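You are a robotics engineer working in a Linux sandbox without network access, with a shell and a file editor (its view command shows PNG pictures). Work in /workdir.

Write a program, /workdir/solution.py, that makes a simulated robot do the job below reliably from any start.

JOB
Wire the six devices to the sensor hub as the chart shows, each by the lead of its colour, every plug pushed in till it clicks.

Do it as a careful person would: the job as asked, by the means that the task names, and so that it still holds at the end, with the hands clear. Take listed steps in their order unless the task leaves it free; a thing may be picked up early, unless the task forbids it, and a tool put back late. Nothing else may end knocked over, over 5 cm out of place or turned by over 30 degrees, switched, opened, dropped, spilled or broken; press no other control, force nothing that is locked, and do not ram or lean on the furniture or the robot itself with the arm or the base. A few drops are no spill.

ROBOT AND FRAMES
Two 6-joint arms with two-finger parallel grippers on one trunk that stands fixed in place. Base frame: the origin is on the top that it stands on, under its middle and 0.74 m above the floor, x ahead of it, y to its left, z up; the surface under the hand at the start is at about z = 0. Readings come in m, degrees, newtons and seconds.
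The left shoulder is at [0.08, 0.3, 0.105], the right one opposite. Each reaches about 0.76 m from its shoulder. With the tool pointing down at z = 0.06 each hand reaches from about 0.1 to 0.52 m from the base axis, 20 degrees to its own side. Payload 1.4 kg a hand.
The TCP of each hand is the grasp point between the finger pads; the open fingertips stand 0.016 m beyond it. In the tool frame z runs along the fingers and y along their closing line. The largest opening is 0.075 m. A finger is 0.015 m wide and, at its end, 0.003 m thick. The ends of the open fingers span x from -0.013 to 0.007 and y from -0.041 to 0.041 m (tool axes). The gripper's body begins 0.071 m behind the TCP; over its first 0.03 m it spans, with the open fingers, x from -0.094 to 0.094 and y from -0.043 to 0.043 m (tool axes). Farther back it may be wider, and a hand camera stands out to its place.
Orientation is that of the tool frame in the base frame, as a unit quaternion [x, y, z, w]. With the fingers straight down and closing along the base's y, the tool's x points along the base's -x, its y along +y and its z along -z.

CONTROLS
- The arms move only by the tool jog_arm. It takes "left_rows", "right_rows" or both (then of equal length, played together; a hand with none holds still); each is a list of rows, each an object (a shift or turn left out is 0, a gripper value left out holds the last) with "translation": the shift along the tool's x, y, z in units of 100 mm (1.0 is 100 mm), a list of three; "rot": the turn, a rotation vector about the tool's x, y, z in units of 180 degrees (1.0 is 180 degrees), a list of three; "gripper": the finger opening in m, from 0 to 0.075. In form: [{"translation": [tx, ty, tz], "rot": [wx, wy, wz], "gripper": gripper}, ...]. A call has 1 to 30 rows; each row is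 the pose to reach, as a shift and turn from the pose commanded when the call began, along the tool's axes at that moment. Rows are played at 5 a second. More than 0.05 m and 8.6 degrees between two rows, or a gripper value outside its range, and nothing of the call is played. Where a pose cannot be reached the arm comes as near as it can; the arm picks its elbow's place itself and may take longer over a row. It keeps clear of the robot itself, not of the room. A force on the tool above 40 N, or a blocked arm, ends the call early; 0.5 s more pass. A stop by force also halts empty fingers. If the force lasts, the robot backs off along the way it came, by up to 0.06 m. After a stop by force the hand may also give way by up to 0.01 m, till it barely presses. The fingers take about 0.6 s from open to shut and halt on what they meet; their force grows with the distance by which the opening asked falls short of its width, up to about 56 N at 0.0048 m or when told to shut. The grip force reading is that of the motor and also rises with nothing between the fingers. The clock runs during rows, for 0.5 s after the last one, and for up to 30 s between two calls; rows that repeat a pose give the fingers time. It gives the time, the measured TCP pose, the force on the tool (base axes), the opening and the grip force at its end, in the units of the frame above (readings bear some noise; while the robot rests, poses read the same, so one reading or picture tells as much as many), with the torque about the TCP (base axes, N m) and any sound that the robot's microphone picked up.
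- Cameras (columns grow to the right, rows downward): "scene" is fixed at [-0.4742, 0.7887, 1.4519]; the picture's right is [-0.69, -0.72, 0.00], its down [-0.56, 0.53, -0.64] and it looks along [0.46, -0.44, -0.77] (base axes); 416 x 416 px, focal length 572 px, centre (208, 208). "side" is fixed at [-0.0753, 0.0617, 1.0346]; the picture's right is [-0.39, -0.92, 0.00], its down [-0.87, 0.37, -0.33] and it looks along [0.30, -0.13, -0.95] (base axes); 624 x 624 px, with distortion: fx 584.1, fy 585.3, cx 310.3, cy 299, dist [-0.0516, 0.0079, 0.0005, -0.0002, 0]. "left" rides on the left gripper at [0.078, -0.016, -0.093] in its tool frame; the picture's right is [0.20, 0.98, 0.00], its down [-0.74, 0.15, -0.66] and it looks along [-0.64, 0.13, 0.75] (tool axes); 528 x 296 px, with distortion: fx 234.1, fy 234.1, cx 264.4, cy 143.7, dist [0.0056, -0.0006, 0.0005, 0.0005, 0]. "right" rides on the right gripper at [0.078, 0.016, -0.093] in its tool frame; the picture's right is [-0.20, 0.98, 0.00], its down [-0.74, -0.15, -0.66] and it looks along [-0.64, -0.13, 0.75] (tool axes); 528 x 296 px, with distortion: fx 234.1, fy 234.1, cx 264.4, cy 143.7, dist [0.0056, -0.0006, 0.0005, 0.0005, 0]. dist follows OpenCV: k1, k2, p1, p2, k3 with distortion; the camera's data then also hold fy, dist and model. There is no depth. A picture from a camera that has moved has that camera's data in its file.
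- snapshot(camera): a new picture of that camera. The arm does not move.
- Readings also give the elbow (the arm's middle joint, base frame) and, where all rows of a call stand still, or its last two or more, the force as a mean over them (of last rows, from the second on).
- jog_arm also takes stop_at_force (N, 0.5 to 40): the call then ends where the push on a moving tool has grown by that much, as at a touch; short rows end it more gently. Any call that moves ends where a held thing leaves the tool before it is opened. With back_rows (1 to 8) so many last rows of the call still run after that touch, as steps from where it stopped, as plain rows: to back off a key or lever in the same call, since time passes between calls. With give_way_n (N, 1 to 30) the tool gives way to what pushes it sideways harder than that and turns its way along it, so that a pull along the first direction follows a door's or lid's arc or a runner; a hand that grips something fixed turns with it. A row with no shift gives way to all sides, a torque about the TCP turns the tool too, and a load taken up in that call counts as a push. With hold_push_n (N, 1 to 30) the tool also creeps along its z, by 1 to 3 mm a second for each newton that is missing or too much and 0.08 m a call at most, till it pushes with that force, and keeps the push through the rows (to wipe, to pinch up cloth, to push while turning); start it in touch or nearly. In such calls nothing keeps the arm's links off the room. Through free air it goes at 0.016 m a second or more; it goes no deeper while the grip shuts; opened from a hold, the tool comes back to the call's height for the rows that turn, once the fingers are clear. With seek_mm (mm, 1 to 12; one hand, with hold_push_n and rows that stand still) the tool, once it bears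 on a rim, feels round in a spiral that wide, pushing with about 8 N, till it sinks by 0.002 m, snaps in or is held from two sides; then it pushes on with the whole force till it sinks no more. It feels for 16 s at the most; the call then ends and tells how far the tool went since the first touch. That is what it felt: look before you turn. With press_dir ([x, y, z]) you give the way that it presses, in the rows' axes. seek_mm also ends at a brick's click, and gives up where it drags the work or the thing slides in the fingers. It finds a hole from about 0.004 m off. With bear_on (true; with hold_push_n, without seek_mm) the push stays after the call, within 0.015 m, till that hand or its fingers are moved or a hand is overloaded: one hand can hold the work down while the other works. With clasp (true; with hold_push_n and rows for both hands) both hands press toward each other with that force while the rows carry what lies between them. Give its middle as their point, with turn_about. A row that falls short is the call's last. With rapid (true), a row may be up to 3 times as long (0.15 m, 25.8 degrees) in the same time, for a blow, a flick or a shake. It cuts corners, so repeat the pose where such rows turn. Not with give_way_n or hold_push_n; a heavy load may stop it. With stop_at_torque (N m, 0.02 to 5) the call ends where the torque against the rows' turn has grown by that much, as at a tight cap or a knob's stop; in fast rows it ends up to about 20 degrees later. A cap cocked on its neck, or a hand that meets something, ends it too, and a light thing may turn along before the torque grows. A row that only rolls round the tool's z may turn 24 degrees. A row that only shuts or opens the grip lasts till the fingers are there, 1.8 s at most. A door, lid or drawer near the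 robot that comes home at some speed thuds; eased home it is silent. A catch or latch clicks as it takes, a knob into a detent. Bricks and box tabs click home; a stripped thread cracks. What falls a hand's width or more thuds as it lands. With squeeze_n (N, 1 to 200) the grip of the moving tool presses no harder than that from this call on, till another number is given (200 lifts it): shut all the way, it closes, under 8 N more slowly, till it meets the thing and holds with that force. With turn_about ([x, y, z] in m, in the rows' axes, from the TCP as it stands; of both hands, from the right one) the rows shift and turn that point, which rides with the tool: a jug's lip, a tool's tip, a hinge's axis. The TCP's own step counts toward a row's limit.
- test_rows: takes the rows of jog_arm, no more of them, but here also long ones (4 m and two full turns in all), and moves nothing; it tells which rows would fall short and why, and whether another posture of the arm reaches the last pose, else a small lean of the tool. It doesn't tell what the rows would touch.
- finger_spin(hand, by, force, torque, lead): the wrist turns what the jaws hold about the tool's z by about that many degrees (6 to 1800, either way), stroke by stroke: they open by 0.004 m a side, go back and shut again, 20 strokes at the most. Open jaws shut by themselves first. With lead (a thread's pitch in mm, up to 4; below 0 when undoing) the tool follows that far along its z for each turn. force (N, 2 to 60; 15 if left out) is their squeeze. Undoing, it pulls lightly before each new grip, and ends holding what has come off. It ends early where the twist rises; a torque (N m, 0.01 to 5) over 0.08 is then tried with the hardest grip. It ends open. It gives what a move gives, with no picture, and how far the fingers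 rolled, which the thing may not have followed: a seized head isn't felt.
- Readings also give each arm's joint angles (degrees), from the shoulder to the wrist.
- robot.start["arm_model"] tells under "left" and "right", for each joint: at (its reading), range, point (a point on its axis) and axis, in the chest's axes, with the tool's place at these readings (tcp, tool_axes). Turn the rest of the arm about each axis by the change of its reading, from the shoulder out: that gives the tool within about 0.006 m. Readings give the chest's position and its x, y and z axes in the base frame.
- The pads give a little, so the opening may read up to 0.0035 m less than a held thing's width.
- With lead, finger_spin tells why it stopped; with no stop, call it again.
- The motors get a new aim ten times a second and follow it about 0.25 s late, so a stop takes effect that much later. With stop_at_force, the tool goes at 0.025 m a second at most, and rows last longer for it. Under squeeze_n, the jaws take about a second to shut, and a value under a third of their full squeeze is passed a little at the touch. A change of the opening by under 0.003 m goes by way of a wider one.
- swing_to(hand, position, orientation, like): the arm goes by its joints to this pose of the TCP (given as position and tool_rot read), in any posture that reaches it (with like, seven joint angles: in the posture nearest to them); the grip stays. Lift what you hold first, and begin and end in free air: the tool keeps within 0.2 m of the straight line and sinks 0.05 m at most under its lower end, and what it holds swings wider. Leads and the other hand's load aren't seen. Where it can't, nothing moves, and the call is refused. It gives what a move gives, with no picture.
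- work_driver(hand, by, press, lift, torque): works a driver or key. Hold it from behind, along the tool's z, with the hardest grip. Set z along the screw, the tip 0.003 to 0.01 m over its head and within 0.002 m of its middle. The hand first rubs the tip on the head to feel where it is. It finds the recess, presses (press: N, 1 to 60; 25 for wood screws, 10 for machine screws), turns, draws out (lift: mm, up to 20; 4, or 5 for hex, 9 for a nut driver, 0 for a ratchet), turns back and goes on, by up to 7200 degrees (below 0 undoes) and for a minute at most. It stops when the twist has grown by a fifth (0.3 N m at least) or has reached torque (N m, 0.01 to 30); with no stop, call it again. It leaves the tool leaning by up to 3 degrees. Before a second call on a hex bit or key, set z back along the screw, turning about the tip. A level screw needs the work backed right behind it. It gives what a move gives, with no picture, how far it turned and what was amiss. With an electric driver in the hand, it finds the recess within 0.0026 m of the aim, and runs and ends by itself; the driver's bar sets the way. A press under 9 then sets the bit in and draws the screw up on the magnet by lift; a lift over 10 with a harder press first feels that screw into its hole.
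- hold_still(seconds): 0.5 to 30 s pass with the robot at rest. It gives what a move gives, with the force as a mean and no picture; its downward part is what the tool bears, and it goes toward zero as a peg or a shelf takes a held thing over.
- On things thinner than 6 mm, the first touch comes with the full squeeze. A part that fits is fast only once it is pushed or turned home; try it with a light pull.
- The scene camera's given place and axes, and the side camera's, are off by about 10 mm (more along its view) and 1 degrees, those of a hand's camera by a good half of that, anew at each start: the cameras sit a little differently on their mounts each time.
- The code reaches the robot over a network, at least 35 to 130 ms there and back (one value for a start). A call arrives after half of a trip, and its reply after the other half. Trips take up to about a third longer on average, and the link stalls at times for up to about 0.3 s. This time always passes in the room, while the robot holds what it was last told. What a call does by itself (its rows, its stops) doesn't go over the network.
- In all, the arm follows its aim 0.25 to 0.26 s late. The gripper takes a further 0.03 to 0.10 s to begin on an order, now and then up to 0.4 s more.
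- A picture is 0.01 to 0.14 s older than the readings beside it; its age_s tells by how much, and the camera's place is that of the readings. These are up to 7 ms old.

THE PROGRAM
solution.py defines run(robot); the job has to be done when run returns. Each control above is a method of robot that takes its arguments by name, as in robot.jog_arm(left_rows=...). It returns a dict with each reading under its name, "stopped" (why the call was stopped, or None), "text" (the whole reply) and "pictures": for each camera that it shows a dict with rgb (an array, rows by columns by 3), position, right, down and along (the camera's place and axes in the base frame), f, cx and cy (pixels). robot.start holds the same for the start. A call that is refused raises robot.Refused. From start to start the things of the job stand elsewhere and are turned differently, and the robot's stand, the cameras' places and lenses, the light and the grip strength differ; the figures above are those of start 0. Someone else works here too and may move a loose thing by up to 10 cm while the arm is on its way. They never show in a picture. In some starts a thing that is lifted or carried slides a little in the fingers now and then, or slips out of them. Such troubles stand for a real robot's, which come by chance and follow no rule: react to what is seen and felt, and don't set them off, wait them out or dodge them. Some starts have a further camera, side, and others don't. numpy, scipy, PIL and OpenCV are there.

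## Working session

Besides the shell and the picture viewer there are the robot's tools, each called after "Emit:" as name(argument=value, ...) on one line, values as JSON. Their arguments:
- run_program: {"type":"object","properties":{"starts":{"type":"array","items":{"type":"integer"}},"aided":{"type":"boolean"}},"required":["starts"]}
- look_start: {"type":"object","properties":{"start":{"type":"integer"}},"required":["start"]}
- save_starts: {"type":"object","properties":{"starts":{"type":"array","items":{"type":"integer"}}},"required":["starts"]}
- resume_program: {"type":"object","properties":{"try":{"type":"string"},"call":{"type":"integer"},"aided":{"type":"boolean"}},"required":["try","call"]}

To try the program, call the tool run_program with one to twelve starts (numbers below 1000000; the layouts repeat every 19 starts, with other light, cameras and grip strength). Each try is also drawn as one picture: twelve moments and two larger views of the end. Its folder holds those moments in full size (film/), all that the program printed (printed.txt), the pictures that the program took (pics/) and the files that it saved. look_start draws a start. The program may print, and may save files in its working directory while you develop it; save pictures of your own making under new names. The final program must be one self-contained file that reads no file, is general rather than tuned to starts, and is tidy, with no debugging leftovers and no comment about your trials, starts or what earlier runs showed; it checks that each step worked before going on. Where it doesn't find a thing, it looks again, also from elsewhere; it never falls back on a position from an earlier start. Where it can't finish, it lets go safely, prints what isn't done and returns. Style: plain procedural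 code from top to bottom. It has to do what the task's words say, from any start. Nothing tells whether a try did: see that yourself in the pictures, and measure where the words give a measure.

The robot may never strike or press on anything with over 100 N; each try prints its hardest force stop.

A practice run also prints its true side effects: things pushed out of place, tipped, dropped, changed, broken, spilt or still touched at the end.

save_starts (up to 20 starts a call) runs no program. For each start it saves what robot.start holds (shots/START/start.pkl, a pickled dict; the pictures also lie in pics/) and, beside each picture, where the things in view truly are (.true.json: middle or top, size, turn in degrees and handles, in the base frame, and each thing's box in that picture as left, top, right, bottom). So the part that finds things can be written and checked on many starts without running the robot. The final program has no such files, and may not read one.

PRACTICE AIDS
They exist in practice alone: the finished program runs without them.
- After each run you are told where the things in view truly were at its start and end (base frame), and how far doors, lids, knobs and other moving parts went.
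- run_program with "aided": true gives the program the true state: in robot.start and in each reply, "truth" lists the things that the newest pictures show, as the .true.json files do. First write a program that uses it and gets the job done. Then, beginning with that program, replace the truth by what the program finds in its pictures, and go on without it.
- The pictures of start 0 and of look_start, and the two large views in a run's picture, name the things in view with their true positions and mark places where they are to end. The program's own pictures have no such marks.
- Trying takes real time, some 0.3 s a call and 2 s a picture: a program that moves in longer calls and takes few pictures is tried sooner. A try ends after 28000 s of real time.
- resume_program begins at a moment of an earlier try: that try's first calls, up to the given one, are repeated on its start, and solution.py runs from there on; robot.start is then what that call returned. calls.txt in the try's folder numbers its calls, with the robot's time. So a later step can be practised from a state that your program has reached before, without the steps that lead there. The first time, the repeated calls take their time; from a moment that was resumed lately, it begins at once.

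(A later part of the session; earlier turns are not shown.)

```bash
cd /workdir && ls && wc -l src/*.py
```

```text
__pycache__
a1.py
a2.py
a3.py
a4.py
a5.py
a6.py
al.py
al2.py
al3.py
al4.py
am.py
b2.py
ba1.pkl
ba1.py
ba13.pkl
ba2.pkl
ba2.py
ba3.py
ba6.pkl
ba8.pkl
ba_common.py
bb.sh
br.py
build.py
c1.py
c2.py
c3.py
c4.py
c5.py
c6.py
cal1.pkl
cal13.pkl
cal2.pkl
cal6.pkl
cal8.pkl
det1.pkl
det13.pkl
det2.pkl
det6.pkl
det8.pkl
dev_tail.py
devlib.py
devlib2.py
e1.py
e10.py
e11.py
e2.py
e3.py
e4.py
e5.py
e6.py
e7.py
e8.py
e9.py
ed.py
f1.py
f2.py
g1.py
g2.py
g3.py
kin.py
l1.py
lib.py
lint.py
mv.py
o1.txt
o2.txt
old_p6_v1.txt
pics
q1.py
q2.py
r1.py
r2.py
r3.py
r4.py
runs
s1.py
shots
show.py
solution.py
src
src_v015
src_v022
src_v026
src_v028
src_v031
src_v032
src_v033
src_v038
src_v041
start0
stress.py
sv.py
t1.py
t10.py
t11.py
t12.py
t13.py
t14.py
t15.py
t16.py
t17.py
t18.pkl
t18.py
t19.pkl
t19.py
t2.py
t20.py
t21.py
t22.py
t23.py
t24.py
t25.py
t26.py
t27.py
t28.py
t29.py
t3.py
t30.py
t31.py
t32.pkl
t32.py
t33.pkl
t33.py
t34.py
t4.py
t5.py
t6.py
t7.pkl
t7.py
t8.py
t9.py
util.py
v
vis.py
vis2.py
x1.py
x2.py
x3.py
x4.py
x5.py
  147 src/p1_head.py
  276 src/p2_arm.py
  238 src/p3_see.py
  159 src/p4_plugs.py
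   83 src/p5_chart.py
  804 src/p6_job.py
 1707 total
```

```bash
cd /workdir && cat src/p1_head.py src/p2_arm.py
```

```text
"""Wire six devices to a sensor hub as the chart behind it shows.

The hand cameras find the sockets, read the chart and find the plugs. Each plug
is gripped from behind as it lies, carried to its socket, lined up by sight and
pushed in till it clicks. Lengths are in metres and poses are 4x4 matrices in
the base frame. A plug's frame has x along its pin; a socket's has x into it.
"""
import itertools

import cv2
import numpy as np
from scipy import ndimage
from scipy.optimize import least_squares, linear_sum_assignment
from scipy.spatial.transform import Rotation

MM = 0.001
DEG = np.pi / 180

# The sockets from left to right: three devices, the hub's six ports, three devices.
SOCKET_PLACES = np.array([374, 284, 194, 105, 63, 21, -21, -63, -105, -194, -284, -374]) * MM
HUB_PORTS = range(3, 9)
DEVICES = (0, 1, 2, 9, 10, 11)
SOCKET_HEIGHT = 35 * MM
# How high the hub, the devices and the last device stand, up to so far from the rail's middle.
RAIL_SPANS, RAIL_TOPS = np.array([140, 320, 450]) * MM, np.array([72, 122, 165, -50]) * MM

# From the rail's middle, how far ahead the chart stands and how far to the right the partition.
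ROOM_AHEAD, ROOM_RIGHT = 0.085, 0.575
# How far the hand keeps from the camera mast, which stands at the origin.
MAST_RADIUS = 0.08

# The two lines of a device's label, from its socket.
LABEL_LINES, LABEL_HALF = np.array([(41, 27), (27, 13)]) * MM, 29 * MM

# The chart leans behind the hub, with a row for each port: a line of the lead's colour and the device's name.
CHART_FOOT, CHART_LEAN = (0.09, 0, 0.045), 20 * DEG
CHART_ROWS = np.linspace(0.195, 0.018, 6)
CHART_LINES, CHART_NAMES = (0.15, -0.02), (-0.015, -0.205)

# Viewpoints for either arm: back from the rail, out from its middle, height, yaw, tilt and roll.
SURVEY_VIEWS = [(0.17, 0.05, 0.16, 0, 55, 0), (0.10, 0.0, 0.075, 0, 39, -20), (0.15, 0.14, 0.075, 30, 39, 0),
                (0.10, 0.22, 0.075, 0, 39, 0), (0.12, 0.34, 0.075, -25, 39, 0),
                (0.15, 0.35, 0.14, 0, 5, 0), (0.15, 0.11, 0.14, 0, 5, 0)]
CHART_VIEWS = [(0.13, 0.11, 0.2, 0, 55, 0), (0.10, 0.29, 0.09, 0, 45, 0), (0.12, 0.02, 0.18, 0, 50, 0),
               (0.10, 0.38, 0.09, 0, 45, 0), (0.10, 0.19, 0.09, 0, 45, 0)]
# Views across the table, as (out from the middle, yaw), that show what lies back near the arms.
REAR_VIEWS = [(0.4, 90), (0.24, 90), (0.3, -90), (0.1, -90)]

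# A plug as cylinders (from, to, radius) along its axis, measured from its middle.
PLUG_SLEEVE = np.array([[-35, -25, 2.1], [-25, -21.3, 3.0], [-21.3, -17.6, 3.6],
                        [-17.6, -14, 4.15], [-14, 7.5, 7.0]]) * MM
PLUG_METAL = np.array([[7.5, 16, 6.9], [16, 24.5, 2.4]]) * MM
CABLE_ROOM = np.array([[-60, -36, 4.5]]) * MM
OWN_CABLE = np.array([[-45, -25, 4], [-90, -45, 8]]) * MM
PLUG_RADIUS, PLUG_FOOT, PIN_END, PIN_DEPTH = 7 * MM, 15 * MM, 25 * MM, 9 * MM
# How far a plug may be taken from its seated twin with the cable still slack.
TETHER = 0.34
# How far the hand lags once a cable pulls on it.
TUG = 0.011
# How high a plug is held for its lead to hang free, and for its twin to touch the table.
HANGING, TOUCHING = 0.62, 0.51

# How far a plug may be from a guess: along, aside, up, yaw and dip.
LYING_SPREAD = np.array([15 * MM, 15 * MM, 1 * MM, 30 * DEG, 2 * DEG])
HOVER_SPREAD = np.array([10 * MM, 10 * MM, 0, 10 * DEG, 8 * DEG])
GRIPPED_SPREAD = np.array([0, 0, 1.5 * MM, 0, 2 * DEG])
CARRIED_SPREAD = np.array([0, 0, 2 * MM, 0, 0])

# Hue (degrees) and saturation of the leads. Grey is told by its bluish cast.
HUES = {'orange': (25, 0.80), 'yellow': (50, 0.76), 'green': (132, 0.60),
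        'blue': (223, 0.73), 'purple': (268, 0.59)}
COLOURS = (*HUES, 'grey')

# A finger as cross-sections in tool axes: z, least x, greatest x, thickness.
FINGER = np.array([[16, -4, 7, 3], [-5, -19, 7, 7], [-44, -48, 8, 25], [-58, -65, 9, 29]]) * MM
FINGERTIP = np.array([6, 1.7, 15.3]) * MM
FINGER_ENDS = np.array([[7, 0, 16], [-4, 0, 16]]) * MM
GRIPPER_BODY = np.array([[x, y, z] for x in (-94, 9) for y in (-43, 43) for z in (-71, -101)]) * MM
CAMERA_BODY = np.array([[100, y, z] for y in (-38, 38) for z in (-72, -114)]) * MM
WRIST = np.array([[x, y, -240] for x in (-50, 50) for y in (-50, 50)]) * MM
PAD = np.array([1.2, 0, 10.5]) * MM
GRIP_TILT, GRIP_BACK = 39, 5.5 * MM
WIDE, NARROW, SLIM = 0.075, 0.025, 0.022
TIP_CLEARANCE, HOVER, LOW = 1.2 * MM, 50 * MM, 0.085

# Where the fingers may come down along a plug, how wide, and how much clutter that is worth.
# From ahead they slide back to the plug. From behind they take it by its tail, to lay it down in the clear.
ENTRIES = [(0, NARROW, 0), (-0.017, 0.016, 18), (-0.03, 0.014, 20), (-0.045, 0.016, 28), (-0.065, 0.025, 50),
           (0.026, 0.012, 35), (0.042, 0.003, 42)]
# Grips as (yaw, tilt), the first being the one that can plug in.
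GRIPS = [(0, GRIP_TILT), (0, 20), (0, 5), (180, 5), (180, 20), (180, GRIP_TILT)]

# Where the pin is aimed from a socket's middle, try by try, as it tends to slide down when it meets the face.
AIMS = np.array([(0, 1), (0, -2.5), (0, 5.5), (3.5, 1), (-3.5, 1), (0, -7)]) * MM
# How much more the hand leans back, jam by jam.
LEANS = np.array([0, 5, 8]) * DEG
# The stages of a push: newtons, and how far the pin must have gone in before.
PUSHES = [(9, 0), (16, 0), (19, 5.5 * MM), (22, 7 * MM)]

# After how many setbacks in a row a lead's seated end is moved, and after how many attempts the job is given up.
RETHINK, PATIENCE = 7, 160

# The joints, from the shoulder out: play through friction, and stiffness in N m / rad.
JOINT_PLAY = np.array([0.06, 0.13, 0.15, 0.45, 0.45, 0.48]) * DEG
JOINT_STIFFNESS = np.array([300, 300, 300, 11, 11, 11])
ARM_ERRORS = 22


# ---------------------------------------------------------------- geometry

def turned(vector):
    return cv2.Rodrigues(np.asarray(vector, float))[0]


def pose(position=(0, 0, 0), axes=np.eye(3)):
    result = np.eye(4)
    result[:3, :3], result[:3, 3] = axes, position
    return result


def nudged(start, twist):
    return pose(start[:3, 3] + twist[:3], turned(twist[3:]) @ start[:3, :3])


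def twist_between(start, end):
    turn = Rotation.from_matrix(end[:3, :3] @ start[:3, :3].T).as_rotvec()
    return np.r_[end[:3, 3] - start[:3, 3], turn]


def placed(frame, points):
    return np.asarray(points) @ frame[:3, :3].T + frame[:3, 3]


def attitude(yaw=0, tilt=0, roll=0):
    """Tool axes for fingers that point down, then lean ahead by tilt (all in degrees)."""
    lean = Rotation.from_euler('ZXY', [yaw, roll, -tilt], degrees=True).as_matrix()
    return lean @ np.diag([-1.0, 1.0, -1.0])


def yaw_of(frame):
    return np.arctan2(frame[1, 0], frame[0, 0])


def level(position, yaw):
    return pose(position, turned([0, 0, yaw]))


# ---------------------------------------------------------------- the arms

def make_arm(start, name):
    model = start['arm_model'][name]
    joints = [i for i, axis in enumerate(model['axis']) if any(axis)]
    chest = pose(start['chest position'], np.array(start['chest axes']).T)
    axes = np.array(model['axis'])[joints] @ chest[:3, :3].T
    tool_axes = Rotation.from_matrix(np.array(model['tool_axes']).T).as_matrix()
    arm = {'name': name, 'side': 1 if name == 'left' else -1,
           'axes': axes / np.linalg.norm(axes, axis=1, keepdims=True),
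           'points': placed(chest, np.array(model['point'])[joints]),
           'zero': np.array(model['at'])[joints] * DEG,
           'range': np.array(model['range'])[joints].T * DEG,
           'tool': chest @ pose(model['tcp'], tool_axes), 'joints': joints,
           'errors': np.zeros(ARM_ERRORS), 'sag': np.zeros(6), 'way': np.zeros(6),
           'opening': WIDE, 'lift': 0, 'cramped': False}
    take_readings(arm, start)
    arm['aim'] = arm['command'] = arm['now']
    picture = start['pictures'][name]
    arm['mount'] = np.linalg.inv(read_pose(arm, start)) @ picture_pose(picture)
    arm['unmount'] = np.linalg.inv(arm['mount'])
    arm['lens'] = make_lens(picture)
    return arm


def read_pose(arm, reply):
    axes = Rotation.from_quat(reply[arm['name'] + '_tool_rot']).as_matrix()
    return pose(reply[arm['name'] + '_position'], axes)


def take_readings(arm, reply):
    """Note the finger gap, the force and the joint angles, refined by the finer reading of the pose."""
    angles = np.array(reply[arm['name'] + '_joint angles'])[arm['joints']] * DEG
    tool, jacobian = chain(arm, angles)
    finer = np.linalg.lstsq(jacobian, twist_between(tool, read_pose(arm, reply)), rcond=0.01)[0]
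    arm['now'], arm['gap'] = angles + finer, reply[arm['name'] + '_finger_gap']
    arm['force'] = np.array(reply[arm['name'] + '_ft_force'])


def chain(arm, angles):
    """The tool's pose as the motors read it, and its Jacobian."""
    frame, axes, points = np.eye(4), np.zeros((6, 3)), np.zeros((6, 3))
    for i, angle in enumerate(angles - arm['zero']):
        axis, point = arm['axes'][i], arm['points'][i]
        axes[i], points[i] = frame[:3, :3] @ axis, placed(frame, point)
        turn = turned(axis * angle)
        frame = frame @ pose(point - turn @ point, turn)
    tool = frame @ arm['tool']
    return tool, np.vstack([np.cross(axes, tool[:3, 3] - points).T, axes.T])


def error_twists(tool, jacobian):
    """How each unknown error of an arm, at its likely size, displaces the tool."""
    load = -jacobian[2, 1:5] / (0.3, 0.3, 0.1, 0.1)
    twists = np.zeros((6, ARM_ERRORS))
    twists[:, :6] = jacobian * 2 * DEG
    twists[:, 6:10] = jacobian[:, 1:5] * load * DEG
    twists[:3, 10:16] = np.hstack([np.eye(3) * 10 * MM, tool[:3, :3] * 6 * MM])
    twists[3:, 16:22] = np.hstack([np.eye(3) * 0.7 * DEG, tool[:3, :3] * 1.5 * DEG])
    return twists


def true_chain(arm, angles):
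    """Where the tool really is at these joint readings, and its Jacobian."""
    tool, jacobian = chain(arm, angles)
    return nudged(tool, error_twists(tool, jacobian) @ arm['errors']), jacobian


def hand_pose(arm):
    return true_chain(arm, arm['now'])[0]


def solve(arm, goal, angles):
    """Joint angles near the given ones that bring the tool to goal, or None."""
    low, high = arm['range'][0] + 2 * DEG, arm['range'][1] - 2 * DEG
    for _ in range(30):
        tool, jacobian = true_chain(arm, angles)
        miss = twist_between(tool, goal)
        if np.abs(miss[:3]).max() < 0.05 * MM and np.abs(miss[3:]).max() < 0.02 * DEG:
            return angles
        step = np.linalg.solve(jacobian.T @ jacobian + 1e-5 * np.eye(6), jacobian.T @ miss)
        angles = np.clip(angles + step * min(1, 0.4 / np.abs(step).max()), low, high)
    return None


def strain(arm, goal):
    """Near 0 for a pose in the middle of all joint ranges, 1 at a limit, inf out of reach."""
    ahead, aside, up = (goal @ arm['mount'])[:3, 3] - arm['points'][1]
    if (goal[0, 3] < 0.08 or np.linalg.norm(goal[:2, 3] - arm['points'][0, :2]) < 0.14
            or (np.hypot(ahead, aside) < 0.088 and up < 0.06) or (ahead < 0.055 and abs(aside) < 0.15 and up < -0.035)):
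        return np.inf
    angles = solve(arm, goal, arm['zero'])
    if angles is None:
        return np.inf
    low, high = arm['range']
    return np.max(((2 * angles - low - high) / (high - low)) ** 2)


def trace(arm, goals, pace):
    """Joint angles for each row of a path by straight lines through goals, or None."""
    angles, path = arm['aim'], []
    start = true_chain(arm, angles)[0]
    for goal in goals:
        twist = twist_between(start, goal)
        count = 1 + int(max(np.linalg.norm(twist[:3]) / pace, np.linalg.norm(twist[3:]) / (6 * DEG)))
        for row in range(1, count + 1):
            angles = solve(arm, nudged(start, twist * row / count), angles)
            if angles is None:
                return None
            path.append(angles)
        start = goal
    return path


def start_afresh(arm):
    """Follow the robot, which has dropped its command and holds the arm where it is."""
    arm['aim'] = arm['command'] = arm['now']


def listen(job, reply):
    """Note the sounds: a snap as a plug clicks home, a pop as one comes out."""
    sounds = str(reply.get('heard', ''))
    job['heard'] += ' ' + sounds
    job['pops'] += sounds.count('pop')


def play(job, arm, commands):
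    """Send joint commands to the arm as jog rows. False if the robot ended the call early."""
    for first in range(0, len(commands), 30):
        start, rows = chain(arm, arm['command'])[0], []
        for command in commands[first:first + 30]:
            twist = twist_between(start, chain(arm, command)[0]).reshape(2, 3) @ start[:3, :3]
            rows.append({'translation': list(twist[0] * 10), 'rot': list(twist[1] / np.pi),
                         'gripper': arm['opening']})
        try:
            reply = job['robot'].jog_arm(**{arm['name'] + '_rows': rows})
        except job['robot'].Refused:
            dbg('note', s='REFUSED')
            arm['aim'] = arm['command'] - arm['sag']
            return False
        take_readings(arm, reply)
        listen(job, reply)
        arm['command'], arm['cramped'] = command, 'out of reach' in reply['text']
        if reply['stopped'] or arm['cramped']:
            dbg('stopped', why=reply['stopped'], text=reply['text'][-600:])
            start_afresh(arm)
            return False
    return True


def get_clear(job, arm):
    """Back away from the robot's body or a joint's end, toward the middle of the arm's reach."""
    now = hand_pose(arm)
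    twist = twist_between(now, pose([0.35, arm['side'] * 0.28, max(now[2, 3], 0.05)], attitude(tilt=25)))
    twist /= max(1, np.linalg.norm(twist[:3]) / 0.035, np.linalg.norm(twist[3:]) / (10 * DEG))
    path = trace(arm, [nudged(now, twist)], 0.015)
    if path is not None and play(job, arm, [angles + arm['sag'] for angles in path]):
        arm['aim'] = path[-1]


def move(job, arm, goals, pace=0.03, rest=3, touching=False):
    """Take the tool through goals, leading each joint by its play. False if it didn't get there."""
    path = trace(arm, goals, pace)
    if path is None:
        dbg('no path', goal=goals[-1])
        return False
    commands, before = [], arm['now']
    for angles in path:
        arm['way'] = np.where(np.abs(angles - before) > 0.03 * DEG, np.sign(angles - before), arm['way'])
        commands.append(angles + arm['sag'] + arm['way'] * JOINT_PLAY)
        before = angles
    if not play(job, arm, commands + commands[-1:] * rest):
        if arm['cramped']:
            get_clear(job, arm)
        return False
    arm['aim'] = path[-1]
    dbg('move', arm=arm['name'], goal=goals[-1], off=twist_between(goals[-1], hand_pose(arm)), rest=rest, touching=touching)
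    off = np.linalg.norm(twist_between(goals[-1], hand_pose(arm))[:3])
    unloaded = np.linalg.norm(arm['force']) < 6
    if off > 0.03 and unloaded:
        dbg('note', s='RESYNC')
        start_afresh(arm)
    elif rest >= 2 and not touching:
        # What is more than sag comes from the robot having changed its command unannounced.
        short, limit = arm['sag'] + arm['aim'] - arm['now'], 0.5 * DEG + 3 * JOINT_PLAY
        arm['sag'] = np.clip(short, -limit, limit)
        arm['command'] = arm['command'] - unloaded * (short - arm['sag'])
    return off < (0.03 if touching else 0.015)


def settle(job, arm, goal, within=1.0 * MM, pace=0.015, tries=4):
    """Move to goal and correct till the pads are that close to their place across the plug."""
    for _ in range(tries):
        if not move(job, arm, [goal], pace, rest=2):
            return False
        miss = (placed(hand_pose(arm), PAD) - placed(goal, PAD)) @ goal[:3, :3]
        if max(abs(miss[1]), np.hypot(miss[0], miss[2]) / 1.5) < within:
            break
    return True


def set_fingers(job, arm, opening):
    arm['opening'] = opening
    return play(job, arm, [arm['command']] * 2)


def lean_on(job, arm, goal, point, force):
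    """Bend the soft joints about goal so that the tool's point pushes with force, and keeps its attitude."""
    angles = solve(arm, goal, arm['aim'])
    arm['aim'] = arm['aim'] if angles is None else angles
    tool, jacobian = true_chain(arm, arm['aim'])
    torques = jacobian.T @ np.r_[force, np.cross(tool[:3, :3] @ point, force)]
    change = arm['aim'] + arm['sag'] + torques / JOINT_STIFFNESS - arm['command']
    count = 1 + int(np.linalg.norm(change) / (2.5 * DEG))
    return play(job, arm, [arm['command'] + change * min(row / count, 1) for row in range(1, count + 2)])


def keeps_pushing(job, arm):
    """Whether a hard push still holds. The robot may drop one unannounced between two calls."""
    before = np.linalg.norm(arm['force'])
    if play(job, arm, [arm['command']]) and (before < 15 or np.linalg.norm(arm['force']) > before / 2):
        return True
    dbg('note', s='GAVE')
    start_afresh(arm)
    return False


def finger_corners(gap, side):
    """The corners of a finger's cross-sections in tool axes."""
    return np.array([[[x, side * (gap / 2 + y), z] for x in (back, front) for y in (0, thickness)]
                     for z, back, front, thickness in FINGER])


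def route(job, arm, goal):
    """Poses that lead to goal by way of the free air above the leads and before the rail."""
    def aloft(frame):
        x, y, z = frame[:3, 3]
        return pose([min(x, job['rail'][0] - 0.06), y, max(z, LOW)], frame[:3, :3])

    start = true_chain(arm, arm['aim'])[0]
    twist = twist_between(start, goal)
    if np.linalg.norm(twist[:3]) < 0.05 and np.linalg.norm(twist[3:]) < 12 * DEG:
        return [goal]
    goals = [aloft(start), aloft(goal), goal]
    if trace(arm, goals, 0.03) is None:
        goals.insert(1, pose([0.32, arm['side'] * 0.22, 0.15], attitude(tilt=25)))
    return goals


def travel(job, arm, goal, pace=0.03, rest=3):
    return move(job, arm, route(job, arm, goal), pace, rest)


def carry(job, arm, colour, goals):
    """Take the plug in the hand through goals step by step, feeling whether its cable holds the soft wrist back.

    If it does, the hand goes back the way it came. Each such tug makes it bear a little more the next time.
    """
    steps = [true_chain(arm, angles)[0] for angles in [arm['aim'], *(trace(arm, goals, 0.02) or [])]]
    usual = np.clip((steps[0] - hand_pose(arm))[:3, 3], -0.012, 0.012)
    for k, step in enumerate(steps[1:], 1):
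        move(job, arm, [step], rest=0, touching=True)
        lag = (step - hand_pose(arm))[:3, 3]
        dbg('lag', k=k, lag=lag, usual=usual, at=step[:3, 3])
        if min(np.linalg.norm(lag), np.linalg.norm(lag - usual)) > TUG * (1 + job['tugs'][colour] / 3):
            dbg('note', s='TUG%d/%d' % (k, len(steps) - 1))
            job['tugs'][colour] += 1
            move(job, arm, steps[k - 1::-1], rest=0, touching=True)
            return False
    return len(steps) > 1


def park(job, arm):
    return travel(job, arm, pose([0.27, arm['side'] * 0.38, 0.2], attitude(tilt=15)), pace=0.04, rest=0)
```

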